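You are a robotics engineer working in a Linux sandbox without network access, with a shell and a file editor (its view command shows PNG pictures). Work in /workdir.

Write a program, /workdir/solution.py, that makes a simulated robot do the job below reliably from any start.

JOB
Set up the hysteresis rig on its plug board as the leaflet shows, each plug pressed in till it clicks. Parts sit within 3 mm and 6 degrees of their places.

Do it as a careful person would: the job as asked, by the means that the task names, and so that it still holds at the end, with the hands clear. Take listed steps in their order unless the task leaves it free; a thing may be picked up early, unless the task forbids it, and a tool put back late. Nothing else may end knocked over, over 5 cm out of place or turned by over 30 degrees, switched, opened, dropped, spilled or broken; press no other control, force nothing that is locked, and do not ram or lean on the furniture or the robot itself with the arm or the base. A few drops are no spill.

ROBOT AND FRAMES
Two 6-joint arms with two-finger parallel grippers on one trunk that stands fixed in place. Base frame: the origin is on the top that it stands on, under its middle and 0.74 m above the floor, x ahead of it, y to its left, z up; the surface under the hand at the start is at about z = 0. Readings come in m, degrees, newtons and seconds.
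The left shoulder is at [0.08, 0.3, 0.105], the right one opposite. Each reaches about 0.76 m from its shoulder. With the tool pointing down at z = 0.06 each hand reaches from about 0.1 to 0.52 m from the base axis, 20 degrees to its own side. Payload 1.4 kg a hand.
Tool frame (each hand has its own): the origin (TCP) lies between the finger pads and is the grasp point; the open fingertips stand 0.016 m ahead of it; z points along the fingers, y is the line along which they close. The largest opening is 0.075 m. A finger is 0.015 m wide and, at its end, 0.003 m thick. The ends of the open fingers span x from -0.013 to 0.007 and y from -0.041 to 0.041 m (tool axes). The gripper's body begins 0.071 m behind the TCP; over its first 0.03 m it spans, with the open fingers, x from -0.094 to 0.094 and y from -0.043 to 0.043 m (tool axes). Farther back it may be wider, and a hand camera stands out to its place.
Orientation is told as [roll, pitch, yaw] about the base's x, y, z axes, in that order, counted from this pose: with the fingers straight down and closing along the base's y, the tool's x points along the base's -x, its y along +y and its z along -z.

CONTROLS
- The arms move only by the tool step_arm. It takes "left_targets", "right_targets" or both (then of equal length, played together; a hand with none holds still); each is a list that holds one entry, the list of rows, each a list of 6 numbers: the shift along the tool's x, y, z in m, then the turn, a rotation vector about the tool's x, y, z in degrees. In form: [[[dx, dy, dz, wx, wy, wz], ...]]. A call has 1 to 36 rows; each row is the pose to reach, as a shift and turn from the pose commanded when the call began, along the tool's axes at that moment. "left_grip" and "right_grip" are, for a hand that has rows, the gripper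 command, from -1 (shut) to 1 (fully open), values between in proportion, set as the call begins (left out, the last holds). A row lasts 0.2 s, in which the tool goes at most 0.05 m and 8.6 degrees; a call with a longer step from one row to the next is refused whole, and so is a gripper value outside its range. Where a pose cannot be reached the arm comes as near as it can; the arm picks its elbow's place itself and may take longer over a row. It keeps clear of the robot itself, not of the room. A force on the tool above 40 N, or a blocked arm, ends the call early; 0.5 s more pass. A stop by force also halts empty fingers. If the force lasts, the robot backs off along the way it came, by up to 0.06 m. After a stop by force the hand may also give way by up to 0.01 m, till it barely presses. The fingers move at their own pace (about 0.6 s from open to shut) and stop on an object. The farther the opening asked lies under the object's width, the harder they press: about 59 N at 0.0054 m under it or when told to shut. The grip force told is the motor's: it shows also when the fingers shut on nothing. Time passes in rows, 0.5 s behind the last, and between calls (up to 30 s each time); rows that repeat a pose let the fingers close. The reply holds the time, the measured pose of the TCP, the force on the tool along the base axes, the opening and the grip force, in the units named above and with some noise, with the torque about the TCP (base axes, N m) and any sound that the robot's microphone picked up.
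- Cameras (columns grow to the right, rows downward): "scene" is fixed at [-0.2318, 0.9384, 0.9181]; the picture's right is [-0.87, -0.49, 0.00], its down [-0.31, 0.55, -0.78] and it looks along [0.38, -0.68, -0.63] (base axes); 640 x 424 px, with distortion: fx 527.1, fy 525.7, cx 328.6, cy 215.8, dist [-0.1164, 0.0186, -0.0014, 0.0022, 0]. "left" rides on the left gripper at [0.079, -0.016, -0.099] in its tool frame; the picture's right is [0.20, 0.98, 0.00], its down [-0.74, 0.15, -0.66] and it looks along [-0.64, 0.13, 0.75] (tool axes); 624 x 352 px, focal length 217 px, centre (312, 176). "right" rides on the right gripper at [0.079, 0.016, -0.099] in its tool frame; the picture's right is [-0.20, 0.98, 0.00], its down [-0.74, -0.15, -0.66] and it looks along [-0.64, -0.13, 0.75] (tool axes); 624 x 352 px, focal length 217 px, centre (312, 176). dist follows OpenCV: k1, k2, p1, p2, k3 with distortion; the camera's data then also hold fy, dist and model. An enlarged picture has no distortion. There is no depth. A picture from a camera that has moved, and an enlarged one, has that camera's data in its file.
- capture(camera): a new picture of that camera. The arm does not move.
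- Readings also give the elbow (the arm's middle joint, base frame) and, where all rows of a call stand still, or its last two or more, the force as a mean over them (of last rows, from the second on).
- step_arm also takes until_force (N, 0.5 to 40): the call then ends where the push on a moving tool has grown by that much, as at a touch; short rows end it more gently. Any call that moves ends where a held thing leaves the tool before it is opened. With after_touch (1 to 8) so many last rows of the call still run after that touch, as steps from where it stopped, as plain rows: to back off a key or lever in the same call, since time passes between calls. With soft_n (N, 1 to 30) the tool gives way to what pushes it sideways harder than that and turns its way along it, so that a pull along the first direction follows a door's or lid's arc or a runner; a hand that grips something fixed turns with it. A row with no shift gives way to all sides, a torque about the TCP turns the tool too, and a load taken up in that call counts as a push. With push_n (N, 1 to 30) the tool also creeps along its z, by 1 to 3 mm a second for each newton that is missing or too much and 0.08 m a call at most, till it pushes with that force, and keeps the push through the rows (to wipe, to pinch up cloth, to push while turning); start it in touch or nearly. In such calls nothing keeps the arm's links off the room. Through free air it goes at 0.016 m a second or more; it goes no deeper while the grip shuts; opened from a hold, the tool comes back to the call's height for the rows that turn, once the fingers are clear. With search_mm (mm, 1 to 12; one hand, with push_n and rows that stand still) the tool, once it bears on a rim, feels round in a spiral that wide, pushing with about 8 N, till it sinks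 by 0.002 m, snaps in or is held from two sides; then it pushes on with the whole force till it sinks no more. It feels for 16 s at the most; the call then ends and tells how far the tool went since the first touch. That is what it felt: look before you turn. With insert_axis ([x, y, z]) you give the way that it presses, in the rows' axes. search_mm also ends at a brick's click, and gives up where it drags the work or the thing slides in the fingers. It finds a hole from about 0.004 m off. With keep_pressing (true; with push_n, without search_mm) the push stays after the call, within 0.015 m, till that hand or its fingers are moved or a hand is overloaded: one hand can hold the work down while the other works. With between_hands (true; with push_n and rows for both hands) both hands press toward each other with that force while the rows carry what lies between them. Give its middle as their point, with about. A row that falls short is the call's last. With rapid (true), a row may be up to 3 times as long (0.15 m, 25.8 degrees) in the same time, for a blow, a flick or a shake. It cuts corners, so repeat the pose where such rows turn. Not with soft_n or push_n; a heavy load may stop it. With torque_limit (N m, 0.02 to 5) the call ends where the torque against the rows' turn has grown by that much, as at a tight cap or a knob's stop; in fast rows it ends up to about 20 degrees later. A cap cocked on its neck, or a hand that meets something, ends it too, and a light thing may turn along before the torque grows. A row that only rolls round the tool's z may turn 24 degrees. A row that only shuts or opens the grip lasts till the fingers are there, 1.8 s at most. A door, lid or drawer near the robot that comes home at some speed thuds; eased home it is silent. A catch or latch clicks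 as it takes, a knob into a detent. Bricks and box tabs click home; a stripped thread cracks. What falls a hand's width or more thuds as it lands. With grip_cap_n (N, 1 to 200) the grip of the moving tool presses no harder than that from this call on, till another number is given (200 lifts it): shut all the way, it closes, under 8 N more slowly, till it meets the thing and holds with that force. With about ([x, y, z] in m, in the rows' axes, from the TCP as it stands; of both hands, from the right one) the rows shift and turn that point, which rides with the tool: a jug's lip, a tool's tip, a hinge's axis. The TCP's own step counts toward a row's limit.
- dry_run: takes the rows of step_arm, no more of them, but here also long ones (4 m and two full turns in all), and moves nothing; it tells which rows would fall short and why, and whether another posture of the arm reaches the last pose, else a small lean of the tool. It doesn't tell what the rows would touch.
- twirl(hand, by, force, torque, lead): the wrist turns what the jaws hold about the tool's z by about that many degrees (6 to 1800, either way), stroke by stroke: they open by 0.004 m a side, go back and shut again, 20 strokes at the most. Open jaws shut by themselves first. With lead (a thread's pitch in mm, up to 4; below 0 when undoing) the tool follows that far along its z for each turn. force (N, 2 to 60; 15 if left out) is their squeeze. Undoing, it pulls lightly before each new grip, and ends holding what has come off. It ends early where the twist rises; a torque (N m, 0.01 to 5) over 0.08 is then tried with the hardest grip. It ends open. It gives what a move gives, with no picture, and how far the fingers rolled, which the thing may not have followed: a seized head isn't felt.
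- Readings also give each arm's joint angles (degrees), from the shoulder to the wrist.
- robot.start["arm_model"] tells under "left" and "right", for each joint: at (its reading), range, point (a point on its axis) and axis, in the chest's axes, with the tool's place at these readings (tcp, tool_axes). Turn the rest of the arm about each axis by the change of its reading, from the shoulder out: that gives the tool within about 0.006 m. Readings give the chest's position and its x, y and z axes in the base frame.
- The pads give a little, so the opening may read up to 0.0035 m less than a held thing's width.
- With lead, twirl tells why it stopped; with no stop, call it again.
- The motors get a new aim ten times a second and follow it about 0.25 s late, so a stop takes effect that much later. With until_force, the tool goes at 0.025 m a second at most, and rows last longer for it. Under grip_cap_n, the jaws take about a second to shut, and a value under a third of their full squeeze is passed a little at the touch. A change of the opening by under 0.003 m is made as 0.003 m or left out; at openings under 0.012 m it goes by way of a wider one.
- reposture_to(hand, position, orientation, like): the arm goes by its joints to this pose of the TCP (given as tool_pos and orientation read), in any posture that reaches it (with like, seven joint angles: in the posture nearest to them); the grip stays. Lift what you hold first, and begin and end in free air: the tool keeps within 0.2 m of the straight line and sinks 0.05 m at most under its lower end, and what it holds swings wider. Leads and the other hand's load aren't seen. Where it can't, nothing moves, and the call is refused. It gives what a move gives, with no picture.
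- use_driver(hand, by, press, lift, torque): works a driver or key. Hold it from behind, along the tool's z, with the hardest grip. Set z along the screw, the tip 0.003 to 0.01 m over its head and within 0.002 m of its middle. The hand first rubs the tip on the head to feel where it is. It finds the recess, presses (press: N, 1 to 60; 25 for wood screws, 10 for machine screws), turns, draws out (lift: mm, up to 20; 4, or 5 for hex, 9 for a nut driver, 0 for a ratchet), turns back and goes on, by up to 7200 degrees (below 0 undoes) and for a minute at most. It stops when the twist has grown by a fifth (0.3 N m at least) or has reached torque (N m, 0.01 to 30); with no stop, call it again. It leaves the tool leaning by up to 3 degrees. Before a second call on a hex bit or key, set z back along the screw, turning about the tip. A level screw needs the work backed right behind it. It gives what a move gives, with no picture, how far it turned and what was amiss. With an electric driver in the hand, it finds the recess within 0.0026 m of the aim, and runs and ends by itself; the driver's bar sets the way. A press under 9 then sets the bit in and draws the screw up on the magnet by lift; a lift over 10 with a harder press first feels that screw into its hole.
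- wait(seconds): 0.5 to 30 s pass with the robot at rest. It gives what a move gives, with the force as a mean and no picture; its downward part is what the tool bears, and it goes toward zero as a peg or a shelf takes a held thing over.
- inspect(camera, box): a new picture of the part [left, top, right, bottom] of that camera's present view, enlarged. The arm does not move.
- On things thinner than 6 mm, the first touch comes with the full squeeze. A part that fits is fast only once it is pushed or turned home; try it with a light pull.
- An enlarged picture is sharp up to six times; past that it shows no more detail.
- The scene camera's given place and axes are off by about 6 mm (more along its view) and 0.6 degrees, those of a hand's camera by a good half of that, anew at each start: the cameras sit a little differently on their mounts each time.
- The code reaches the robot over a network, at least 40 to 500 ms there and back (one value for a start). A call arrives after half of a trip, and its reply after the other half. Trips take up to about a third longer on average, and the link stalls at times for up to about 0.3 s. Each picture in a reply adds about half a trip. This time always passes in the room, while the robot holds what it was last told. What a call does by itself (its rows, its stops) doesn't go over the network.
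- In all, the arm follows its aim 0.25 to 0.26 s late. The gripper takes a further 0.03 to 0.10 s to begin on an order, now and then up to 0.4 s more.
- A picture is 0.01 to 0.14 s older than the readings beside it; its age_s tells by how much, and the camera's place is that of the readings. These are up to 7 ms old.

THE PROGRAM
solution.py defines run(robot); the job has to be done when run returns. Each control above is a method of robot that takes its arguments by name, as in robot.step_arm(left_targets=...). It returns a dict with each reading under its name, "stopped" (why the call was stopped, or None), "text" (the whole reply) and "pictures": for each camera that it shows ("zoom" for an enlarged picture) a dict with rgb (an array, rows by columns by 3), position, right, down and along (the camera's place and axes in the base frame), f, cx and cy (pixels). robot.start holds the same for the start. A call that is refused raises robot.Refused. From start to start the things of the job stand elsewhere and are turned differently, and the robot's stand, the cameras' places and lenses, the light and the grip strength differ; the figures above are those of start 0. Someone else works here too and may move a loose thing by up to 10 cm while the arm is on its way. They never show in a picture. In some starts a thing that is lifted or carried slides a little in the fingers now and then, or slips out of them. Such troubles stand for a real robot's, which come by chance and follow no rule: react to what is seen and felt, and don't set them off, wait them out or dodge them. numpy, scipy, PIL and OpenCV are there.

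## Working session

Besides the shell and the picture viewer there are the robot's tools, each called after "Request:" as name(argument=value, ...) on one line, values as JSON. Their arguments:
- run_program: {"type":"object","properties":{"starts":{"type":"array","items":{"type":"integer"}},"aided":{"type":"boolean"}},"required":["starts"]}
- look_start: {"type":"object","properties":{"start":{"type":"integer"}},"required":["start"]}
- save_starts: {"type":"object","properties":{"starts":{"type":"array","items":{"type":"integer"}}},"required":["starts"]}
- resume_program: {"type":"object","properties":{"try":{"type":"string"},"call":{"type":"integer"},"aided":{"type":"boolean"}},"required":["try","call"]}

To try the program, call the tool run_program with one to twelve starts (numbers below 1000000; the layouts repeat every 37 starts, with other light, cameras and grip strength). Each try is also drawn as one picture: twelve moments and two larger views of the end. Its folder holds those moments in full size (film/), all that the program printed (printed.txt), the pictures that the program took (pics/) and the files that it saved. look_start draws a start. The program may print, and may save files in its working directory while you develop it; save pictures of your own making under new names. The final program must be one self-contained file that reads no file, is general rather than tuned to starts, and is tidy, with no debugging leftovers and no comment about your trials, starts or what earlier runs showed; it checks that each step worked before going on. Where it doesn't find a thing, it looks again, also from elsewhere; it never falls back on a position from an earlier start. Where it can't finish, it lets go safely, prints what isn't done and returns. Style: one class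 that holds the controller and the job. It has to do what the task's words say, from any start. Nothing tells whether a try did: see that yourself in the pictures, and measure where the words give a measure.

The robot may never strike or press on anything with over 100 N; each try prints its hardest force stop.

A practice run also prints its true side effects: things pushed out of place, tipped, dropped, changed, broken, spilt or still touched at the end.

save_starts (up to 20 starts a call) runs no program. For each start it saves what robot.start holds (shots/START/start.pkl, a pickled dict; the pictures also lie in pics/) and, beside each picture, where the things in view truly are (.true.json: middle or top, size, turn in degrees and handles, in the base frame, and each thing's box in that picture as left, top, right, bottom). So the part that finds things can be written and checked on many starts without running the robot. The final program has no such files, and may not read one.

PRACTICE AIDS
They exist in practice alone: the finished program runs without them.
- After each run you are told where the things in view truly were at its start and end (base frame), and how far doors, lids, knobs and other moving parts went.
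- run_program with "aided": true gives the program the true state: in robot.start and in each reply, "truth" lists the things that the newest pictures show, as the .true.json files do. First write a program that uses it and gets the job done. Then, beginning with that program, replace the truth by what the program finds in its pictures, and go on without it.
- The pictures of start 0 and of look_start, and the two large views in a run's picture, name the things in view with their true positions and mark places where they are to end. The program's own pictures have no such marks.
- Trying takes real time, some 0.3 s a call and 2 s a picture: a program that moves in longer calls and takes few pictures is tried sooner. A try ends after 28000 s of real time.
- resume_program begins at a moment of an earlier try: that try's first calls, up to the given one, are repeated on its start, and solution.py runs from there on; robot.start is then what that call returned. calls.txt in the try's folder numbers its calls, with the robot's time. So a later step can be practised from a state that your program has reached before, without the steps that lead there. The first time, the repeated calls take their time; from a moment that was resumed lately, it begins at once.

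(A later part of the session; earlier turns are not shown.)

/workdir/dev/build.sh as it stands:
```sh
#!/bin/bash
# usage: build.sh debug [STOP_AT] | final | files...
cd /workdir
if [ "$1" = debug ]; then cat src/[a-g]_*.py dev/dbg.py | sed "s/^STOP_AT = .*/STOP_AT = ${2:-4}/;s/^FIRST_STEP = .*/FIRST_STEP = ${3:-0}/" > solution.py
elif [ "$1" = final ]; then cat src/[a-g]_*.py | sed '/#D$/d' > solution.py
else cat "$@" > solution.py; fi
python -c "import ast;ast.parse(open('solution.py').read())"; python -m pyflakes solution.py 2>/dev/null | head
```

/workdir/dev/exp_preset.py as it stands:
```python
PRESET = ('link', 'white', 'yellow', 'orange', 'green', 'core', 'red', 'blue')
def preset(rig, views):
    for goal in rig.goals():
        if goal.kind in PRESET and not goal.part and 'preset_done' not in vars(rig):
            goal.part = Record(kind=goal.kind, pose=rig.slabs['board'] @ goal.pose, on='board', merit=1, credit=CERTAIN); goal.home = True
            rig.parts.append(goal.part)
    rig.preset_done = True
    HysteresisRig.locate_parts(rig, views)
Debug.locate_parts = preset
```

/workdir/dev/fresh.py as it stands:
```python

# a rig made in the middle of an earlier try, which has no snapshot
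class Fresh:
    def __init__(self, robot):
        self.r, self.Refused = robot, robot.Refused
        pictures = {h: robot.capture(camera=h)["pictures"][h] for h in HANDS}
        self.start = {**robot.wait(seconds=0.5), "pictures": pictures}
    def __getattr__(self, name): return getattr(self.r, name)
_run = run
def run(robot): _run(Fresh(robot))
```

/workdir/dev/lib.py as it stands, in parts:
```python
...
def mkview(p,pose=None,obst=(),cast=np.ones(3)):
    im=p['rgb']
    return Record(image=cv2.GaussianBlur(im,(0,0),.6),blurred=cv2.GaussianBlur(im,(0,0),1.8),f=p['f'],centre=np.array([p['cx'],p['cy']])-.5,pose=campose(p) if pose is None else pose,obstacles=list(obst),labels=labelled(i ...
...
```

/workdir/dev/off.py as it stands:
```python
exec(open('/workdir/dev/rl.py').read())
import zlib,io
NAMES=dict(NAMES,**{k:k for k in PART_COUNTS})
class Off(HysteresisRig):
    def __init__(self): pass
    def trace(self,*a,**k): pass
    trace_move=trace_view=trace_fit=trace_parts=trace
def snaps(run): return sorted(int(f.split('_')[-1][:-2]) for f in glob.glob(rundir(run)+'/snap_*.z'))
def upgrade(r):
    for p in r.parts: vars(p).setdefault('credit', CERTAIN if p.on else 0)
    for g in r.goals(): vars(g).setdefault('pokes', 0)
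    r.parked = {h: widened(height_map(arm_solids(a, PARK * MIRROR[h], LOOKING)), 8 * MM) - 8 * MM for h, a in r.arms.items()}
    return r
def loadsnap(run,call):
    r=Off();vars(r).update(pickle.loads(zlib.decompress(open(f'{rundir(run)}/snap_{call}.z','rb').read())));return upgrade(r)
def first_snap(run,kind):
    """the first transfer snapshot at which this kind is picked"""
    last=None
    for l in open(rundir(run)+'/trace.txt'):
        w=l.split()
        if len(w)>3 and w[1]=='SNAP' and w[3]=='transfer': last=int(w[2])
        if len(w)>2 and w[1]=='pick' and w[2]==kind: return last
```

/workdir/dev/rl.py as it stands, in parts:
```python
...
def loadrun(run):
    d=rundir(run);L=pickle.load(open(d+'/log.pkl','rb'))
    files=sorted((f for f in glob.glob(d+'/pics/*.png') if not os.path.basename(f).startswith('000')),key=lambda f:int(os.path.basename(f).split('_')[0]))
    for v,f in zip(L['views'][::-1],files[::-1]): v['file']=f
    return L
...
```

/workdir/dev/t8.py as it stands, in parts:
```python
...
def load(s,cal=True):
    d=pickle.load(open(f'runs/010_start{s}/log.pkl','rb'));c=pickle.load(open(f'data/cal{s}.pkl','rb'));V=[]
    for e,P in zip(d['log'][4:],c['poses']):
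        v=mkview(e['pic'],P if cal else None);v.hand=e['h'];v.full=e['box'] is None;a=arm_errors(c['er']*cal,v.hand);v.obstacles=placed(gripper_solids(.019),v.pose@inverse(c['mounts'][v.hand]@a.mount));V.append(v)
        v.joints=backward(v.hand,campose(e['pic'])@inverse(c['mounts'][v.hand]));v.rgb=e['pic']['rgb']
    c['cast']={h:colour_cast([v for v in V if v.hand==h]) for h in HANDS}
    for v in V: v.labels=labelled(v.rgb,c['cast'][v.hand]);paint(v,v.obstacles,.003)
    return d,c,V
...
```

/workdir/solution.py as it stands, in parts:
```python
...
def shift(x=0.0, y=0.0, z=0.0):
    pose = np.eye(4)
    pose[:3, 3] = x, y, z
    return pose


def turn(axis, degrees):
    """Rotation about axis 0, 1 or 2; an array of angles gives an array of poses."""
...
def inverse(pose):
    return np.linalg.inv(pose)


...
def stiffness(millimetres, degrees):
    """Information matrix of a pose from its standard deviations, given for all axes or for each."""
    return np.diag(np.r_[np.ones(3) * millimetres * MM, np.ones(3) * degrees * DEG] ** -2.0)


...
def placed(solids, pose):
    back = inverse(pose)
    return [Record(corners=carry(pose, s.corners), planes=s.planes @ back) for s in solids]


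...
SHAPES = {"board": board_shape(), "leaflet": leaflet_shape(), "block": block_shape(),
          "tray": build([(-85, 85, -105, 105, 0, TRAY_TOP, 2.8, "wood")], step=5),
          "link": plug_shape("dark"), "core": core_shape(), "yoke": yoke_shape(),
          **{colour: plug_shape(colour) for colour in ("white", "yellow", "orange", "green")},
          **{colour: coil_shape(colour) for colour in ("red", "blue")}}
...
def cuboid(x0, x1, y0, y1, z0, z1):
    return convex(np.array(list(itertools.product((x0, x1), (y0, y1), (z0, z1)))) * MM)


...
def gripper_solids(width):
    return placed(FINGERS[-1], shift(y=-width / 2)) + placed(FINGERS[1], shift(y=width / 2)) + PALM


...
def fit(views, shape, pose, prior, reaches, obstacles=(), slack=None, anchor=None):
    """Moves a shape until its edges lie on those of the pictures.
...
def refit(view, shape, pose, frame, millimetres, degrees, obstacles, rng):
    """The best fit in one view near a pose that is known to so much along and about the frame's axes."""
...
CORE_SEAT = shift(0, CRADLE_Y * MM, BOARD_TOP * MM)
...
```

```bash
cd /workdir; export OMP_NUM_THREADS=1; grep -v "  move\|  pict\| fit\|check\|credit" runs/054_start628730/trace.txt | cut -c1-260 | sed 's/link^:1.00\[[^]]*\] //g' | head -60; grep -n -A45 "put away" runs/054_start628730/trace.txt | grep "put away\|move" | cut -c1-170 | head -70
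```

```text
1096 SNAP 0 survey
1165 parts white^:1.00[ 451 -101   40] yellow^:1.00[417 -14  40] orange^:1.00[ 175 -146   40] green^:1.00[180 -52  40] core^:1.00[ 313
1165 SNAP 73 transfer
1165 pick yoke hand=left cost=9.04 tool=[239 135  19] z[ 0.1 -0.1 -1. ] x[-0.8  0.6 -0.1] width=0.02 gap=0.0045 on=None
1208 put away yoke cost=6.93 pose=[347  95  27] z[ 0.3 -0.8 -0.5] x[0.9 0.3 0. ]
1232 TROUBLE there was no way to bring the ferrite yoke 
1232 SNAP 104 survey
1304 parts white^:1.00[ 451 -101   40] yellow^:1.00[417 -13  40] orange^:1.00[ 175 -146   40] green^:1.00[180 -52  40] core^:1.00[ 313
1304 SNAP 178 transfer
1304 pick yoke hand=left cost=4.49 tool=[342 103  24] z[ 0.1  0.1 -1. ] x[-0.9 -0.4 -0.1] width=0.02 gap=0.007 on=None
1346 put away yoke cost=2.09 pose=[452  98  21] z[-0.1 -0.5  0.8] x[-1.   0.1  0. ]
1371 TROUBLE there was no way to bring the ferrite yoke 
1371 SNAP 210 survey
1442 parts white^:1.00[ 451 -101   40] yellow^:1.00[417 -13  40] orange^:1.00[ 175 -146   40] green^:1.00[180 -52  40] core^:1.00[ 313
1442 SNAP 284 transfer
1442 pick yoke hand=left cost=4.59 tool=[454 100  24] z[ 0.1 -0.  -1. ] x[-1.   0.1 -0.1] width=0.02 gap=0.007 on=None
1486 TROUBLE stopped in row 4 (left hand): the held thing left the tool; the commanded pose is now the measured one 
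1486 SNAP 295 survey
1559 parts white^:1.00[ 451 -103   40] yellow^:1.00[417 -15  40] orange^:1.00[ 175 -146   40] green^:1.00[180 -52  40] core^:1.00[ 313
1559 SNAP 369 transfer
1559 pick yoke hand=left cost=5.43 tool=[452  96  27] z[ 0.5 -0.  -0.9] x[-0.9  0.1 -0.5] width=0.02 gap=0.007 on=None
1602 place yoke cost=3.78 on=None goal=False pose=[158  73   7] z[0. 0. 1.] x[-0.9  0.4  0. ] tool=[153  75  29] z[ 0.5 -0.2 -0.9] x[-0.8  0.3 -0.5]
1615 SNAP 388 transfer
1615 pick yoke hand=right cost=2.07 tool=[160  72  24] z[-0.2  0.1 -1. ] x[ 0.9 -0.4 -0.3] width=0.02 gap=0.007 on=None
1632 place yoke cost=1.04 on=board goal=True pose=[ 313 -124   96] z[0. 0. 1.] x[1.  0.2 0. ] tool=[ 311 -125  112] z[ 0.3  0.  -1. ] x[-1.  -0.2 -0.3]
1632 SNAP 399 insert
1656 feel height=0 lag=0.833
1656 tipped signs=(-1, -1) room=25.9 entered=True
1659 placed yoke on=board goal=True clicked=False miss=[ 0.1 -0.7 -0.3 -0.   0.3  0.3]
52:1208 put away yoke cost=6.93 pose=[347  95  27] z[ 0.3 -0.8 -0.5] x[0.9 0.3 0. ]
53-1212   move l 14  [-1.7  1.1 -4.6  1.1  0.5  0.3] F [-2.5  0.  -1.1] w19.6  
54-1213   move l 2 T [-1.   0.2 -3.1  0.8  0.5  0.3] F [-0.4 -0.5  0.6] w19.6  
55-1214   move l 2 T [-0.9  0.2 -3.2  0.9  0.6  0.4] F [-0.4  0.7  0.1] w19.6  
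56-1215   move l 2 T [-0.3  0.6 -3.6  0.8  0.6  0.4] F [ 0.1 -0.7 -0.3] w19.6  
57-1216   move l 2 T [-0.7  0.8 -4.4  0.9  0.6  0.4] F [-0.5 -0.3  0.2] w19.6  
58-1217   move l 2 T [-1.2  0.8 -4.   0.8  0.6  0.4] F [-0.7 -0.9 -1. ] w19.6  
59-1218   move l 2 T [-1.4  1.4 -3.9  0.8  0.7  0.4] F [ 0.3 -1.2  1.4] w19.6  
60-1219   move l 2 T [-0.9  1.9 -3.6  0.8  0.7  0.5] F [-0.1 -0.1  0.9] w19.6  
61-1220   move l 2 T [-1.3  1.3 -3.3  0.8  0.6  0.4] F [0.5 0.1 0. ] w19.6  
62-1221   move l 2 T [-1.2  0.8 -3.6  0.8  0.6  0.3] F [-0.3  0.5  0.2] w19.6  
63-1222   move l 2 T [-2.6  1.  -3.8  0.8  0.8  0.3] F [-1.2  1.1  0.5] w19.6  
64-1223   move l 2 T [-2.3  1.6 -2.6  0.8  0.7  0.4] F [ 0.4 -0.3 -0.4] w19.6  
65-1224   move l 2 T [-1.8  0.9 -2.9  0.7  0.5  0.3] F [ 1.   0.3 -0.4] w19.6  
66-1225   move l 2 T [-1.7  0.6 -2.4  0.7  0.5  0.3] F [-0.7  0.6  0.2] w19.6  
67-1226   move l 2 T [-0.7 -0.2 -0.9  0.4  0.3  0.1] F [-1.9  1.4  2.3] w19.6  
68-1227   move l 2 T [-0.2 -0.6  0.8 -0.2  0.  -0.2] F [0.4 0.8 2.8] w19.6  
69-1228   move l 2 T [-0.  -1.7  2.6 -0.6 -0.2 -0.5] F [-1.1  2.6  4.8] w19.6  
70-1229   move l 2 T [ 0.3 -2.2  4.5 -0.9 -0.3 -0.6] F [-0.3  2.2  4.8] w19.6  
71-1230   move l 1 T [ 0.5 -3.4  6.2 -1.7 -0.5 -0.8] F [-0.6  2.7  6. ] w24.4  
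72-1232   move l 5  [ 1.7 -2.2  1.1 -0.4 -0.   0.2] F [ 2.9 -0.9 -2. ] w24.6  
75-1236   move l 16  [ 0.9  1.6 -4.  -0.5 -0.3 -0.1] F [-0.3 -1.4 -2.6] w18.6  
76-1238   move l 7  [-1.8  1.1 -2.7 -0.   0.3  0.3] F [-1.4 -0.1 -2.4] w18.6  
79-1242   move l 16  [-0.5 -0.7 -1.7 -0.8 -0.  -0.2] F [-0.6  0.7 -1.5] w18.6  
82-1245   move l 10  [ 2.1  1.1 -1.1 -0.4 -0.4  0.2] F [-4.4  1.2 -2.2] w18.6  
85-1248   move l 10  [ 0.3  0.4  0.5  0.  -0.3 -0. ] F [ 1.7 -1.8  1. ] w18.6  
88-1253   move l 20  [-1.1  1.  -0.2  0.5 -0.2 -0.5] F [ 1.5 -1.3  1.2] w18.6  
91-1258   move l 18  [-0.8 -1.8 -0.7  0.3  0.5 -0.6] F [ 0.3 -0.4  0.9] w18.6  
94-1261   move l 12  [ 0.1  2.9  0.2 -0.2 -0.4  0.6] F [-2.2  2.4 -2.7] w18.6  
97-1265   move l 14  [-0.1 -1.3 -1.6 -0.   0.5 -0.2] F [-0.7 -0.9 -0.1] w18.6  
162:1346 put away yoke cost=2.09 pose=[452  98  21] z[-0.1 -0.5  0.8] x[-1.   0.1  0. ]
163-1351   move l 13  [-0.2  0.7 -5.   1.3 -0.4  0.2] F [-4.9 -0.4 -1.3] w19.6  
164-1352   move l 2 T [ 0.7  1.8 -2.1  0.9 -0.5  0.4] F [ 1.2  0.4 -1. ] w19.6  
165-1353   move l 2 T [ 1.1  1.2 -1.2  0.8 -0.7  0.4] F [0.5 0.  0. ] w19.6  
166-1354   move l 2 T [ 1.2  1.5 -1.7  0.8 -0.6  0.5] F [-1.1  2.  -1.1] w19.6  
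167-1355   move l 2 T [ 1.7  1.6 -1.8  0.8 -0.5  0.5] F [ 0.1 -0.3 -0.3] w19.6  
168-1356   move l 2 T [ 1.6  1.6 -1.9  0.8 -0.5  0.5] F [ 0.2  0.  -2. ] w19.6  
169-1357   move l 2 T [ 1.7  1.8 -1.7  0.8 -0.5  0.5] F [-0.4 -0.5 -0.1] w19.6  
170-1358   move l 2 T [ 2.   1.7 -1.5  0.8 -0.5  0.5] F [ 0.4  0.2 -0.4] w19.6  
171-1359   move l 2 T [ 1.   1.8 -1.7  0.8 -0.5  0.5] F [ 0.   0.5 -1.2] w19.6  
172-1360   move l 2 T [ 1.2  1.8 -1.6  0.8 -0.5  0.5] F [-0.6 -0.1 -0.4] w19.6  
173-1361   move l 2 T [ 0.6  2.2 -1.3  0.8 -0.5  0.5] F [-1.1 -0.5 -1.3] w19.6  
174-1362   move l 2 T [ 1.   1.6 -0.8  0.8 -0.7  0.5] F [-0.5  0.  -0.2] w19.6  
175-1363   move l 2 T [ 1.   1.9 -1.1  0.8 -0.5  0.5] F [-1.9  0.1  0.2] w19.6  
176-1364   move l 2 T [ 1.1  1.3 -1.6  0.8 -0.6  0.5] F [ 1.5  0.3 -0.6] w19.6  
177-1365   move l 2 T [ 1.2  1.1 -2.1  0.8 -0.7  0.5] F [ 1.7  0.  -1. ] w19.6  
178-1366   move l 2 T [ 0.9  0.9 -1.4  0.8 -0.5  0.5] F [-1.3 -0.1 -0.2] w19.6  
179-1367   move l 2 T [ 1.4  0.4 -0.2  0.6  0.2  0.3] F [-5.7 -0.5 -0.1] w19.6  
180-1368   move l 2 T [1.2 0.1 1.6 0.3 0.3 0.3] F [-5.2  0.7  0.8] w19.6  
181-1369   move l 2 T [ 0.8 -0.2  3.3  0.   0.4  0.3] F [0.  0.8 3.1] w19.6  
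182-1370   move l 1 T [ 0.6 -0.5  1.3 -0.3  0.1  0.3] F [-2.2  0.4 -0.5] w29.6  
183-1371   move l 5  [-0.3 -0.2 -0.6 -0.2 -0.  -0.1] F [ 0.  -0.5 -2.2] w29.6  
186-1375   move l 15  [ 1.  -1.7  1.1 -0.3 -0.1 -0.1] F [-0.6 -1.1 -0.6] w18.6  
187-1377   move l 7  [-2.8  2.2 -0.2 -0.5  0.2  0.4] F [-0.9 -1.2 -3.1] w18.6  
190-1381   move l 18  [ 0.7 -1.5 -1.4 -0.4 -0.   0.3] F [0.8 0.7 0.6] w18.6  
193-1384   move l 9  [ 0.7  1.7 -1.3 -0.7 -0.2  0.2] F [ 3.4 -1.7  2.2] w18.6  
196-1387   move l 10  [-0.1  1.2  1.3  0.1 -0.3 -0.2] F [ 1.5 -1.6  1.5] w18.6  
199-1392   move l 20  [ 0.1 -0.2 -0.5  0.3  0.1 -0.3] F [ 1.1  0.2 -0.1] w18.6  
202-1396   move l 17  [-2.9 -0.2 -2.6  0.3  0.3 -0.3] F [ 1.2 -1.6  1.8] w18.6  
205-1400   move l 11  [ 1.7  0.7 -0.5 -0.2 -0.5  0.2] F [-0.8  2.5 -2.9] w18.6  
```

```bash
cd /workdir; export OMP_NUM_THREADS=1; f=runs/054_start628730/trace.txt; sed -n '/^1165 SNAP/,/^1212/p;/^1304 SNAP/,/^1351/p;/^1442 SNAP/,/^1487/p;/^1559 SNAP/,/^1602/p' $f | cut -c1-190; grep " parts " $f | grep -o "yoke.*" | cut -c1-40; python - <<'E'
exec(open('/workdir/dev/off.py').read())
L=loadrun('054_start628730')
for s in L['states']:
    if s['tag']=='parts':
        p=[p for p in s['parts'] if p['kind']=='yoke'][0];print(s['time'],p['merit'],p['pose'][:3,3],p['pose'][2,:3])
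E
```

```text
1165 SNAP 73 transfer
1165 pick yoke hand=left cost=9.04 tool=[239 135  19] z[ 0.1 -0.1 -1. ] x[-0.8  0.6 -0.1] width=0.02 gap=0.0045 on=None
1198   move r 11  [ 1.4  0.8 -1.   0.4 -0.1 -0.2] F [ 1.  -1.3  1. ] w19.1  
1202   move l 14  [ 1.2  2.6 -1.6  0.4  0.2  0.1] F [-0.7  0.2  1.5] w29.0  
1202   pict 54 l [ 0.6  1.6 -1.1  0.4  0.2  0.1]
1202  fit 54  yoke 0.61 n125 c0.89 [-1.   2.   0.2 -0.2  0.1 -0. ]
1203   move l 3  [ 1.1  0.7  0.2  0.3 -0.1  0.2] F [-0.7 -1.1  1. ] w29.0  
1203   pict 55 l [ 0.8  0.6  0.3  0.2 -0.   0.1]
1203  fit 55  yoke 0.70 n136 c1.00 [ 0.1  0.3  0.5 -0.1 -0.1  0. ]
1204   move l 2  [-0.3  0.7 -1.1  0.1  0.   0. ] F [ 1.1 -1.4  0.4] w29.0  
1206   move l 4 T [-0.4  0.1  0.2 -0.  -0.1  0. ] F [0.1 0.5 2. ] w29.0  
1206   pict 56 l [-0.5 -0.   0.2 -0.  -0.1 -0. ]
1206  fit 56  yoke 0.66 n135 c1.00 [-1.2 -0.3  0.8  0.   0.  -0.1]
1207   move l 1 T [-0.6  0.1 -0.3  0.1 -0.1 -0.1] F [-0.9  1.3  1.4] w19.6  
1208   move l 4  [-0.7 -0.2 -0.8  0.1 -0.  -0.1] F [ 0.3  0.2 -4.6] w19.6  
1208   pict 57 l [-0.4 -0.4 -0.8  0.1 -0.1 -0.1]
1208  fit 57 held(-0.02) yoke 0.64 n86 c1.00 [ 0.  -0.6  0.4 -0.   0.1  0.1]
1208  credit value=0
1208 put away yoke cost=6.93 pose=[347  95  27] z[ 0.3 -0.8 -0.5] x[0.9 0.3 0. ]
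1212   move l 14  [-1.7  1.1 -4.6  1.1  0.5  0.3] F [-2.5  0.  -1.1] w19.6  
1304 SNAP 178 transfer
1304 pick yoke hand=left cost=4.49 tool=[342 103  24] z[ 0.1  0.1 -1. ] x[-0.9 -0.4 -0.1] width=0.02 gap=0.007 on=None
1337   move r 11  [ 3.1  0.2  1.2  0.4 -0.2 -0.1] F [ 0.   2.  -2.8] w19.1  
1340   move l 14  [ 0.8 -0.   0.8  0.3  0.2 -0.4] F [-3.2  2.2 -0.8] w33.5  
1340   pict 112 l [ 0.5 -0.1  0.5  0.2  0.2 -0.3]
1340  fit 112  yoke 0.65 n121 c0.86 [-0.7  0.3  0.3 -0.1  0.1  0.3]
1341   move l 3  [-0.2  0.2  0.9  0.3  0.2 -0.2] F [ 0.1 -0.4  1.9] w33.5  
1341   pict 113 l [-0.2 -0.1  0.4  0.2  0.2 -0.2]
1341  fit 113  yoke 0.63 n121 c0.86 [ 0.4  1.  -0.  -0.2  0.1  0.2]
1343   move l 2  [ 0.   0.8 -0.3  0.1 -0.2 -0.1] F [ 2.1 -1.1  0.8] w33.5  
1344   move l 4 T [ 0.2  0.2  0.6  0.  -0.4  0.2] F [-1.2  0.3  2.5] w33.5  
1344   pict 114 l [ 0.1  0.   0.4  0.  -0.4  0.2]
1344  fit 114  yoke 0.62 n120 c0.89 [-0.5  0.3  0.2 -0.2  0.  -0.2]
1345   move l 1 T [ 0.   0.5 -0.7  0.1 -0.1  0.3] F [-2.7  1.4  0.7] w19.6  
1346   move l 4  [-0.  -0.2 -3.9  0.2  0.2  0.1] F [ 0.3  0.  -4.1] w19.6  
1346   pict 115 l [-0.2 -0.1 -2.6  0.2  0.2  0.1]
1346  fit 115 held(0.08) yoke 0.44 n74 c1.00 [ 0.5  0.   0.6  0.2 -0.1  0. ]
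1346  credit value=0
1346 put away yoke cost=2.09 pose=[452  98  21] z[-0.1 -0.5  0.8] x[-1.   0.1  0. ]
1351   move l 13  [-0.2  0.7 -5.   1.3 -0.4  0.2] F [-4.9 -0.4 -1.3] w19.6  
1442 SNAP 284 transfer
1442 pick yoke hand=left cost=4.59 tool=[454 100  24] z[ 0.1 -0.  -1. ] x[-1.   0.1 -0.1] width=0.02 gap=0.007 on=None
1475   move r 11  [-1.2  1.2 -2.2  0.4 -0.1 -0. ] F [ 0.2  0.1 -0.9] w19.1  
1479   move l 16  [-1.5  1.   1.7  0.1 -0.1 -0.1] F [-2.3  1.6 -0.1] w33.5  
1479   pict 170 l [-1.2  0.8  1.   0.1 -0.  -0.1]
1479  fit 170  yoke 0.64 n125 c0.90 [-1.5  0.8 -0.8  0.3  0.3  0.2]
1481   move l 3  [-1.7  1.   1.5  0.   0.2 -0.2] F [ 1.  -0.4  1.2] w33.5  
1481   pict 171 l [-1.1  0.6  0.7  0.   0.2 -0.2]
1481  fit 171  yoke 0.66 n123 c0.95 [-0.   0.8 -0.8  0.2  0.3  0.1]
1482   move l 2  [-0.8 -0.3  0.2  0.1  0.3 -0. ] F [-2.1  0.8  0.5] w33.5  
1483   move l 4 T [ 0.1 -0.3 -0.8  0.1  0.3  0.2] F [-4.2  1.7 -0.3] w33.5  
1483   pict 172 l [ 0.1 -0.3 -0.6  0.1  0.3  0.1]
1483  fit 172  yoke 0.63 n121 c1.00 [ 0.   0.8 -0.9  0.2  0.3  0.1]
1484   move l 1 T [ 0.3 -0.  -0.8  0.2  0.3  0.2] F [-4.7  1.2 -1. ] w19.6  
1486   move l 4  [ 0.2 -0.6 -3.   0.  -0.   0.1] F [-2.3  1.5 -2.8] w0.0 stopped in row 4 (left hand): the held thing left the tool; the commanded pose is now the measured one stopped in row
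1486 TROUBLE stopped in row 4 (left hand): the held thing left the tool; the commanded pose is now the measured one 
1486   move l 1 T [ 0.1 -0.  -0.2  0.   0.1 -0. ] F [ 1.9  0.3 -0.6] w0.0  
1486 SNAP 295 survey
1490   move l 16  [-1.1 -0.9  1.   0.3 -0.   0. ] F [1.5 1.7 1.7] w19.0  
1492   move l 8  [-1.   0.2 -1.4 -0.1  0.5  0.5] F [-1.7 -0.8 -1.2] w19.0  
1492   pict 173 l [-1.  -0.2 -1.   0.   0.3  0.4]
1492   pict 174 l [-1.  -0.2 -1.   0.   0.3  0.4]
1496   move l 14  [ 0.9 -1.1 -1.4 -0.6  0.1 -0.1] F [0.9 1.5 1.7] w19.0  
1496   pict 176 l [ 0.6 -0.9 -0.8 -0.4  0.1 -0.1]
1496   pict 177 l [ 0.6 -0.9 -0.8 -0.4  0.1 -0.1]
1499   move l 10  [ 1.  -0.9 -1.5 -0.3 -0.4 -0. ] F [-3.9  0.7 -2.2] w19.0  
1499   pict 179 l [ 0.7 -0.9 -0.8 -0.2 -0.3 -0.1]
1499   pict 180 l [ 0.7 -0.9 -0.8 -0.2 -0.3 -0.1]
1502   move l 11  [ 1.   3.1  2.9  0.  -0.2  0.3] F [ 1.9 -1.1  1.8] w19.0  
1502   pict 182 l [ 0.5  1.9  1.9  0.  -0.   0.2]
1502   pict 183 l [ 0.5  1.9  1.9  0.  -0.   0.2]
1508   move l 22  [ 0.7  3.2 -0.9  0.4  0.  -0.6] F [-0.3  1.2 -2.1] w19.0  
1508   pict 185 l [ 0.6  2.2 -0.6  0.3  0.  -0.4]
1508   pict 186 l [ 0.6  2.1 -0.6  0.3  0.  -0.4]
1512   move l 17  [-1.8 -0.6 -1.3  0.4  0.4 -0.6] F [ 0.8 -1.4  1.4] w19.0  
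1512   pict 188 l [-1.2 -0.3 -1.1  0.3  0.4 -0.4]
1512   pict 189 l [-1.2 -0.3 -1.1  0.3  0.4 -0.4]
1516   move l 12  [ 0.6  0.7  1.6 -0.2 -0.4  0.3] F [-1.5  2.3 -3.2] w19.0  
1516   pict 191 l [ 0.2  0.1  0.8 -0.1 -0.2  0.2]
1516   pict 192 l [ 0.2  0.1  0.8 -0.1 -0.2  0.2]
1520   move l 15  [-1.2  0.2 -1.7  0.1  0.5  0.2] F [-1.  -2.  -3.3] w19.0  
1520   pict 194 l [-1.  -0.2 -1.4  0.   0.4  0.1]
1520   pict 195 l [-1.  -0.2 -1.3  0.1  0.4  0.1]
1523   move l 14  [-0.3 -2.4  0.8 -0.1  0.2  0.3] F [0.5 0.4 1.3] w19.0  
1523   pict 197 l [-0.3 -1.9  0.6 -0.1  0.2  0.1]
1523   pict 198 l [-0.3 -2.   0.6 -0.1  0.2  0.1]
1526   move l 11  [ 1.  -1.  -1.4 -0.1 -0.5 -0.1] F [1.  1.3 2. ] w19.0  
1528   move r 7  [-1.3  0.3 -1.5 -0.   0.1  0.2] F [ 1.2 -2.1  1.9] w19.1  
1528   pict 200 r [-0.9 -0.1 -1.2 -0.1  0.   0.2]
1528   pict 201 r [-0.9 -0.1 -1.2 -0.1  0.   0.2]
1533   move r 18  [-0.9  0.8 -1.8  0.5 -0.  -0.1] F [ 0.5  0.3 -1. ] w19.1  
1533   pict 203 r [-0.8  0.1 -1.4  0.4  0.1 -0.1]
1533   pict 204 r [-0.8  0.1 -1.4  0.4  0.1 -0.1]
1536   move r 9  [-1.3 -1.4 -3.1  0.4 -0.2 -0.1] F [3.5 0.6 3. ] w19.1  
1536   pict 206 r [-1.1 -0.9 -2.2  0.3 -0.  -0.1]
1536   pict 207 r [-1.1 -0.5 -2.4  0.3 -0.  -0.1]
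1539   move r 10  [ 2.4  2.2  1.2 -0.2 -0.4  0.1] F [2.  1.7 1.4] w19.1  
1539   pict 209 r [ 1.1  1.7  0.9 -0.1 -0.2  0.1]
1539   pict 210 r [ 1.1  1.7  0.9 -0.1 -0.2  0.1]
1544   move r 20  [-1.2 -1.8 -0.4 -0.4  0.1  0.4] F [1.4 0.4 1.1] w19.1  
1544   pict 212 r [-1.  -1.3 -0.6 -0.2  0.1  0.4]
1544   pict 213 r [-1.  -1.3 -0.6 -0.2  0.1  0.4]
1548   move r 18  [-2.   0.2 -1.4 -0.2  0.5  0.4] F [1.5 2.2 2. ] w19.1  
1548   pict 215 r [-1.4 -0.3 -0.9 -0.2  0.4  0.3]
1548   pict 216 r [-1.4 -0.3 -1.  -0.2  0.4  0.3]
1551   move r 12  [ 1.9 -0.6  2.8  0.3 -0.4 -0.3] F [-1.4 -2.6 -3.2] w19.1  
1551   pict 218 r [ 0.9 -0.7  1.7  0.2 -0.2 -0.2]
1551   pict 219 r [ 0.8 -0.5  1.8  0.2 -0.3 -0.2]
1555   move r 15  [ 1.4 -0.4 -0.5 -0.1  0.3 -0.3] F [ 1.5 -2.6  2.1] w19.1  
1555   pict 221 r [ 0.4 -0.6 -0.8 -0.1  0.2 -0.2]
1555   pict 222 r [ 0.4 -0.6 -0.9 -0.1  0.2 -0.2]
1559   move r 13  [-0.4  2.2  1.8  0.5  0.3 -0.2] F [0.  0.1 0.8] w19.1  
1559   pict 224 r [-0.6  1.5  0.8  0.4  0.3 -0.2]
1559   pict 225 r [-0.6  1.5  0.8  0.4  0.3 -0.2]
1559 check link share=0.801 count=221
1559 check link share=0.823 count=283
1559 check link share=0.874 count=349
1559 check link share=0.853 count=339
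1559 check link share=0.877 count=308
1559 check white share=0.981 count=265
1559 check yellow share=0.726 count=332
1559 check orange share=0.756 count=258
1559 check green share=0.741 count=293
1559 check core share=0.71 count=100
1559 check red share=0.916 count=250
1559 check blue share=0.979 count=333
1559 parts link^:1.00[ 404 -110   40] link^:1.00[ 222 -139   40] link^:1.00[358 -24  40] link^:1.00[299 -34  40] link^:1.00[239 -43  40] white^:1.00[ 451 -103   40] yellow^:1.00[417 -15  40]
1559 SNAP 369 transfer
1559 SNAP 369 transfer
1559 pick yoke hand=left cost=5.43 tool=[452  96  27] z[ 0.5 -0.  -0.9] x[-0.9  0.1 -0.5] width=0.02 gap=0.007 on=None
1559 pick yoke hand=left cost=5.43 tool=[452  96  27] z[ 0.5 -0.  -0.9] x[-0.9  0.1 -0.5] width=0.02 gap=0.007 on=None
1592   move r 11  [ 0.2 -0.9 -0.1  0.2 -0.2 -0.2] F [ 1.7 -0.3  1.5] w19.1  
1592   move r 11  [ 0.2 -0.9 -0.1  0.2 -0.2 -0.2] F [ 1.7 -0.3  1.5] w19.1  
1596   move l 16  [-1.9  0.7 -1.2  0.2  0.5 -0.3] F [-4.   1.9 -0.5] w34.1  
1596   move l 16  [-1.9  0.7 -1.2  0.2  0.5 -0.3] F [-4.   1.9 -0.5] w34.1  
1596   pict 227 l [-1.3  0.5 -0.8  0.1  0.4 -0.2]
1596   pict 227 l [-1.3  0.5 -0.8  0.1  0.4 -0.2]
1596  fit 227  yoke 0.71 n120 c1.00 [-2.9  0.8 -0.5  0.3  0.2  0.2]
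1596  fit 227  yoke 0.71 n120 c1.00 [-2.9  0.8 -0.5  0.3  0.2  0.2]
1597   move l 3  [-0.4 -0.8  1.2 -0.3 -0.1 -0.1] F [ 0.6 -0.1  2.6] w34.1  
1597   move l 3  [-0.4 -0.8  1.2 -0.3 -0.1 -0.1] F [ 0.6 -0.1  2.6] w34.1  
1597   pict 228 l [-0.1 -0.8  0.7 -0.2 -0.  -0.1]
1597   pict 228 l [-0.1 -0.8  0.7 -0.2 -0.  -0.1]
1597  fit 228  yoke 0.65 n119 c1.00 [ 0.1  1.5 -0.5  0.2  0.3  0.2]
1597  fit 228  yoke 0.65 n119 c1.00 [ 0.1  1.5 -0.5  0.2  0.3  0.2]
1598   move l 2  [ 0.8 -0.1 -0.6 -0.1 -0.1  0.1] F [-3.   1.2 -0.4] w34.1  
1598   move l 2  [ 0.8 -0.1 -0.6 -0.1 -0.1  0.1] F [-3.   1.2 -0.4] w34.1  
1600   move l 4 T [-1.2  0.9  0.5 -0.  -0.   0.3] F [-3.3  0.8  0.1] w34.1  
1600   move l 4 T [-1.2  0.9  0.5 -0.  -0.   0.3] F [-3.3  0.8  0.1] w34.1  
1600   pict 229 l [-1.1  0.8  0.6  0.   0.   0.3]
1600   pict 229 l [-1.1  0.8  0.6  0.   0.   0.3]
1600  fit 229  yoke 0.75 n109 c1.00 [-0.  -0.2 -0.4  0.2  0.2 -0.2]
1600  fit 229  yoke 0.75 n109 c1.00 [-0.  -0.2 -0.4  0.2  0.2 -0.2]
1601   move l 1 T [ 1.  -0.2  1.2 -0.1 -0.1  0.3] F [-2.9  1.7  0. ] w19.6  
1601   move l 1 T [ 1.  -0.2  1.2 -0.1 -0.1  0.3] F [-2.9  1.7  0. ] w19.6  
1602   move l 4  [-1.4  0.3 -3.7  0.4  0.7  0.2] F [ 0.3 -0.7 -3.4] w19.6  
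1602   move l 4  [-1.4  0.3 -3.7  0.4  0.7  0.2] F [ 0.3 -0.7 -3.4] w19.6  
1602   pict 230 l [-0.9 -0.2 -2.9  0.4  0.5  0.2]
1602  fit 230 held(-0.01) yoke 0.61 n78 c1.00 [-0.8 -0.1 -1.3  0.  -0.2 -0.5]
1602  credit value=0
1602 place yoke cost=3.78 on=None goal=False pose=[158  73   7] z[0. 0. 1.] x[-0.9  0.4  0. ] tool=[153  75  29] z[ 0.5 -0.2 -0.9] x[-0.8  0.3 -0.5]
1607   move l 13  [ 0.1  0.8 -1.9  0.4  0.1 -0.2] F [ 1.5 -1.2 -1.6] w19.6  
1607   pict 231 l [-0.1  0.3 -1.2  0.3  0.1 -0.1]
1607  fit 231 held(0.01) yoke 0.58 n78 c1.00 [-0.2 -0.2  0.   0.1 -0.  -0.4]
1607  credit value=0
1609   move l 4  [ 0.   3.4  0.6  0.4  0.  -0. ] F [ 0.   0.8 -0.4] w19.6  
1610   move l 3 T [ 1.3  0.7  0.9 -0.1 -0.3 -0.1] F [-1.1  0.6  3.9] w19.6  
1611   move l 2 T [ 1.4  0.8  2.4  0.  -0.4 -0. ] F [-1.9  0.6 13.5] w19.6  
1612   move l 2 T [ 1.   0.   0.6 -0.  -0.5 -0.1] F [1.1 2.3 0.3] w19.6  
1613   move l 1 T [ 0.8 -0.4  0.1 -0.2 -0.4  0.1] F [ 0.4  2.5 -1. ] w33.5  
1615   move l 5  [ 1.  -1.2  0.1 -0.4 -0.6 -0.2] F [ 0.8 -0.1 -2.1] w33.5  
1615 SNAP 388 transfer
1615 pick yoke hand=right cost=2.07 tool=[160  72  24] z[-0.2  0.1 -1. ] x[ 0.9 -0.4 -0.3] width=0.02 gap=0.007 on=None
1618   move l 15  [-1.5  1.9 -0.7  0.1 -0.2  0.3] F [-1.  -2.2 -1.7] w18.6  
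1625   move r 29  [-3.   0.5  0.7 -0.1 -0.2 -0.2] F [-0.2 -2.4  0.8] w34.1  
1625   pict 232 r [-2.4  0.4  0.8 -0.1 -0.  -0.1]
1625  fit 232  yoke 0.68 n114 c1.00 [ 2.9 -0.7  0.1  0.1 -0.3 -0. ]
1627   move r 3  [-0.7 -0.4 -0.8 -0.3  0.2 -0.3] F [0.4 1.3 0.3] w34.1  
1627   pict 233 r [-1.  -0.7 -0.7 -0.3  0.3 -0.1]
1627  fit 233  yoke 0.72 n121 c1.00 [ 0.6 -0.5  0.3  0.2 -0.2 -0.1]
1628   move r 2  [-1.4 -0.7 -2.  -0.1 -0.  -0.1] F [1.3 4.3 1.8] w34.1  
1629   move r 4 T [ 0.5  0.6 -0.3  0.2 -0.1  0.6] F [ 0.7 -0.3  1. ] w34.1  
1629   pict 234 r [ 0.1  0.5 -0.4  0.2 -0.   0.6]
1629  fit 234  yoke 0.65 n137 c1.00 [-0.2  0.3  0.5 -0.1 -0.4 -0. ]
1631   move r 1 T [ 0.5  0.6 -1.   0.2 -0.1  0.6] F [1.1 0.3 1.6] w19.6  
1632   move r 4  [-0.  -1.2 -5.5 -0.   0.1  0.5] F [ 0.4  0.9 -3.4] w19.6  
1632   pict 235 r [-0.4 -1.1 -3.9 -0.1  0.1  0.4]
1632  fit 235 held(0.02) yoke 0.59 n75 c1.00 [-0.1  0.2  0.5 -0.1 -0.2 -0. ]
1632  credit value=0
1632 place yoke cost=1.04 on=board goal=True pose=[ 313 -124   96] z[0. 0. 1.] x[1.  0.2 0. ] tool=[ 311 -125  112] z[ 0.3  0.  -1. ] x[-1.  -0.2 -0.3]
1632 SNAP 399 insert
1638   move r 24  [-1.6  0.3  0.9  0.1  0.1  0.5] F [ 3.3  1.7 -0.3] w19.6  
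1638   pict 236 r [-1.2  0.1  0.1  0.2  0.1  0.4]
1638  fit 236 held(0.13) yoke 0.60 n81 c1.00 [-0.4 -0.2 -3.7  0.2 -1.5  0.2]
1638  credit value=0
1638  fit 236  board 0.90 n137 c1.00 [ 1.8 -0.   0.6 -0.1 -0.1 -0.1]
1638  fit 236  core 0.32 n5 c0.00 [ 0.1 -0.2 -0.   0.1  0.   0.1]
1641   move r 5 T [-0.9 -0.5 -0.5 -0.6  0.4 -0.3] F [ 1.3  1.5 -0.7] w19.6  
1641   pict 237 r [-0.8 -0.8 -0.5 -0.6  0.4 -0.2]
1641  fit 237 held(0.00) yoke 0.62 n78 c1.00 [-0.1 -0.2  0.1 -0.  -0.1  0.2]
1641  credit value=0
1641  fit 237  board 0.93 n131 c1.00 [ 0.9 -0.1  0.9 -0.   0.  -0.1]
1641  fit 237  core 0.50 n10 c0.00 [ 0.5 -0.5  0.   0.3  0.1  0.1]
1643   move r 5  [ 0.3 -1.1 -0.9 -0.6  0.1  0.4] F [1.  0.1 0.2] w19.6  
1643   pict 238 r [-0.  -1.2 -0.8 -0.4  0.   0.3]
1643  fit 238 held(0.01) yoke 0.60 n78 c1.00 [-0.  -0.1  0.1 -0.  -0.   0.2]
1643  credit value=0
1643  fit 238  board 0.93 n129 c1.00 [ 0.3 -0.   0.7  0.   0.1 -0.1]
1643  fit 238  core 0.62 n16 c1.00 [-0.1 -0.2 -0.   0.1  0.   0.6]
1645   move r 5  [-1.1 -1.7 -0.1 -0.6  0.   0.1] F [ 0.3  0.9 -1.2] w19.6  
1646   move r 3 T [ 0.1 -0.5  2.4 -0.1  0.   0. ] F [3.5 0.3 6.2] w19.6  
1648   move r 7 T [-23.   -5.   -2.   -0.6   5.7   0.2] F [-7.  -2.2  2.4] w19.6  
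1650   move r 4 T [-18.3  -3.5   0.4  -0.2   4.4  -0. ] F [-6.4 -2.9  1.1] w19.6  
1652   move r 6 T [-1.9 -8.  -1.  -2.   0.3 -0.2] F [ 2.2 -2.5 -0.1] w19.6  
1654   move r 9 T [-2.2 -5.5  1.4 -1.   0.8  0.1] F [-3.  -4.4 -0.2] w19.6  
1656   move r 5 T [-0.4  0.8  0.8  0.1  0.2 -0.1] F [-1.5 -2.3 -2.3] w19.6  
1656 feel height=0 lag=0.833
1656 tipped signs=(-1, -1) room=25.9 entered=True
1657   move r 2 T [-0.2  0.4  2.2  0.1  0.2 -0.1] F [-0.5 -0.7 -1. ] w19.6  
1658   move r 1 T [-0.   0.9  1.8  0.1 -0.   0.1] F [1.2 0.6 0.6] w33.5  
1659   move r 5  [ 1.   1.2  0.6  0.3 -0.1  0.2] F [ 0.9 -0.7 -1.4] w33.5  
1659   pict 239 r [ 0.6  0.9  0.5  0.3 -0.1  0.2]
1659  fit 239  board 0.92 n128 c1.00 [-0.6  0.4  1.1 -0.1 -0.   0.1]
1659  fit 239  yoke 0.73 n122 c0.95 [ 0.2 -0.6 -0.3 -0.1  0.3  0.3]
1659 placed yoke on=board goal=True clicked=False miss=[ 0.1 -0.7 -0.3 -0.   0.3  0.3]
1662   move r 12  [ 1.5 -1.5 -2.7  0.1 -0.1 -0.5] F [ 0.7  0.9 -1.2] w18.6  
1667   move l 18  [ 1.4  1.8  0.1 -0.1 -0.  -0.4] F [-0.6  1.   1.7] w18.6  
1667   pict 240 l [ 0.8  1.3  0.2 -0.1 -0.  -0.2]
1670   move l 13  [-0.2  0.   1.7  0.1 -0.5  0.1] F [-3.8 -1.   0.9] w18.6  
1670   pict 241 l [-0.7 -0.2  1.4  0.  -0.3  0.1]
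1673   move l 9  [-0.4 -2.8  2.  -0.6  0.1 -0. ] F [-4.4  2.6 -2.3] w18.6  
1673   pict 242 l [-0.3 -1.9  1.1 -0.4  0.2 -0. ]
1673 check link share=0.682 count=44
1673 check link share=0.86 count=50
1673 check link share=0.625 count=24
1673 check link share=0.619 count=42
1673 check link share=0.808 count=73
1673 check white share=0.937 count=63
1673 check yellow share=0.543 count=46
1673 check orange share=0.617 count=47
1673 check green share=0.587 count=63
1673 check core share=0.857 count=7
1673 check red share=0.804 count=51
1673 check blue share=0.739 count=46
1673 check yoke share=0.852 count=61
1677   move l 17  [-0.3  0.3 -1.8 -0.2 -0.2  0.2] F [1.4 0.8 1.7] w18.6  
yoke:0.63[240 134  14]
yoke:0.57[342 107  14]
yoke:0.70[455 100  14]
yoke:0.67[457  96  14]
1165.0 0.6308113927989768 [0.24 0.13 0.02] [-0. -0. -1.]
1303.5 0.5717935560135406 [0.34 0.11 0.01] [-0. -1. -0.]
1442.3 0.704185580902854 [0.46 0.1  0.01] [-0. -0.  1.]
1558.9 0.6668971361143387 [0.46 0.1  0.01] [-0.  0.  1.]
```

```bash
cd /workdir; export OMP_NUM_THREADS=1; python - <<'E'
exec(open('/workdir/dev/off.py').read())
import json
r=loadsnap('050_start145',snaps('050_start145')[1]);rng=np.random.default_rng(0)
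for n in (544,546,548,578,580,582):
    f=glob.glob(f'runs/051_start396373/pics/{n}_*.png')[0];j=json.load(open(f[:-4]+'.json'));j['rgb']=cv2.imread(f)[...,::-1].copy()
    v=mkview(j);v.rgb=j['rgb'];v.pale=v.labels;v.whole=False
    hand='left' if n<570 else 'right';tool=v.pose@inverse(r.mounts[hand]);v.obstacles=placed(gripper_solids(.043)+[cuboid(-30,30,-25,25,-15,45)],tool)
    best=max((fit([v],SHAPES['board'],shift(.375+a,-.05+b,c)@turn(2,-90),stiffness(20,4),(25,15,8,4,2,1)) for a,b,c in rng.normal(0,.008,(25,3))),key=lambda t:t.score*t.count)
    pose=best.pose@CORE_SEAT
    found=refit(v,SHAPES['core'],pose,pose,(.6,.6,.2),(.5,.15,.6),placed(SHAPES['board'].solids,best.pose),rng)
    print(n,f'board {best.score:.2f} n{best.count:.0f} | core score {found.score:.2f} n{found.count:.0f} share {found.share:.2f}')
E
sed "s/^PRESET = .*/PRESET = ('link', 'white', 'yellow', 'orange', 'green')/" dev/exp_preset.py > /tmp/exp3.py; bash dev/build.sh debug 7; cat dev/fresh.py /tmp/exp3.py >> solution.py
```

```text
544 board 0.29 n217 | core score 0.13 n123 share 0.20
546 board 0.23 n231 | core score 0.18 n146 share 0.18
548 board 0.14 n221 | core score 0.12 n146 share 0.27
578 board 0.57 n205 | core score 0.24 n50 share 0.60
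580 board 0.57 n198 | core score 0.15 n62 share 0.45
582 board 0.56 n204 | core score 0.15 n56 share 0.45
```

Request:
resume_program(try="051_start396373", call=549)

```text
start 396373: the program ran to its end; ended at 1632 s after 383 calls; force stops 0; side effects: none; picture: runs/055_start396373/film.png
truly, at the start (base frame, m): plug board middle [0.375, -0.05, 0.019], turned -90.0 degrees; ferrite core middle [0.435, 0.318, 0.043], turned -84.0 degrees; blue coil middle [0.359, 0.275, 0.028], turned 114.0 degrees; ferrite yoke middle [0.263, 0.299, 0.019], turned -40.0 degrees; fuse plug middle [0.208, -0.396, 0.009], turned -10.0 degrees; yellow resistor plug middle [0.289, -0.34, 0.027], turned -90.0 degrees; orange resistor plug middle [0.421, -0.288, 0.027], turned -90.0 degrees; capacitor plug middle [0.355, -0.288, 0.027], turned -90.0 degrees; link plug middle [0.289, -0.288, 0.027], turned -90.0 degrees; link plug middle [0.289, -0.392, 0.027], turned -90.0 degrees; link plug middle [0.328, -0.237, 0.013], turned -90.0 degrees; link plug middle [0.421, -0.34, 0.027], turned -90.0 degrees; link plug middle [0.41, -0.237, 0.013], turned 90.0 degrees; plug block middle [0.355, -0.34, 0.01], turned -90.0 degrees; coil board middle [0.361, 0.252, 0.004], turned -89.0 degrees; hysteresis rig leaflet middle [0.61, -0.295, 0.133], turned -91.0 degrees
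truly, at the end (base frame, m): plug board middle [0.375, -0.05, 0.019], turned -90.0 degrees; ferrite core middle [0.414, -0.049, 0.061], turned 90.0 degrees; red coil middle [0.415, -0.015, 0.066], turned 90.0 degrees; blue coil middle [0.414, -0.083, 0.066], turned 90.0 degrees; ferrite yoke middle [0.415, -0.049, 0.103], turned -90.0 degrees; fuse plug middle [0.415, 0.09, 0.033], turned 90.0 degrees; yellow resistor plug middle [0.323, 0.07, 0.033], turned 90.0 degrees; orange resistor plug middle [0.415, -0.19, 0.033], turned -90.0 degrees; link plug middle [0.415, 0.042, 0.033], turned -90.0 degrees; link plug middle [0.323, 0.01, 0.033], turned 90.0 degrees; link plug middle [0.324, -0.11, 0.034], turned -90.0 degrees; link plug middle [0.415, -0.142, 0.034], turned -90.0 degrees; link plug middle [0.323, -0.05, 0.033], turned -90.0 degrees; blue t-shirt middle [0.287, 0.522, 0.043], its own corners (two of the hem, then the upper outer ends) [[0.193, 0.514, 0.003], [0.297, 0.541, 0.002], [0.209, 0.392, 0.012], [0.218, 0.582, 0.001]], the middle of its top edge [0.397, 0.49, 0.005], 12% lying open; plug block middle [0.354, -0.341, 0.01], turned -90.0 degrees; yellow lens cloth middle [0.28, -0.632, 0.022], its own corners [[0.246, -0.551, 0.001], [0.237, -0.624, 0.018], [0.296, -0.765, 0.001], [0.249, -0.648, 0.028]], 18% lying open
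Looking again: there was no way to bring the ferrite core
The hysteresis rig is set up.
done 13 cpu 145
```

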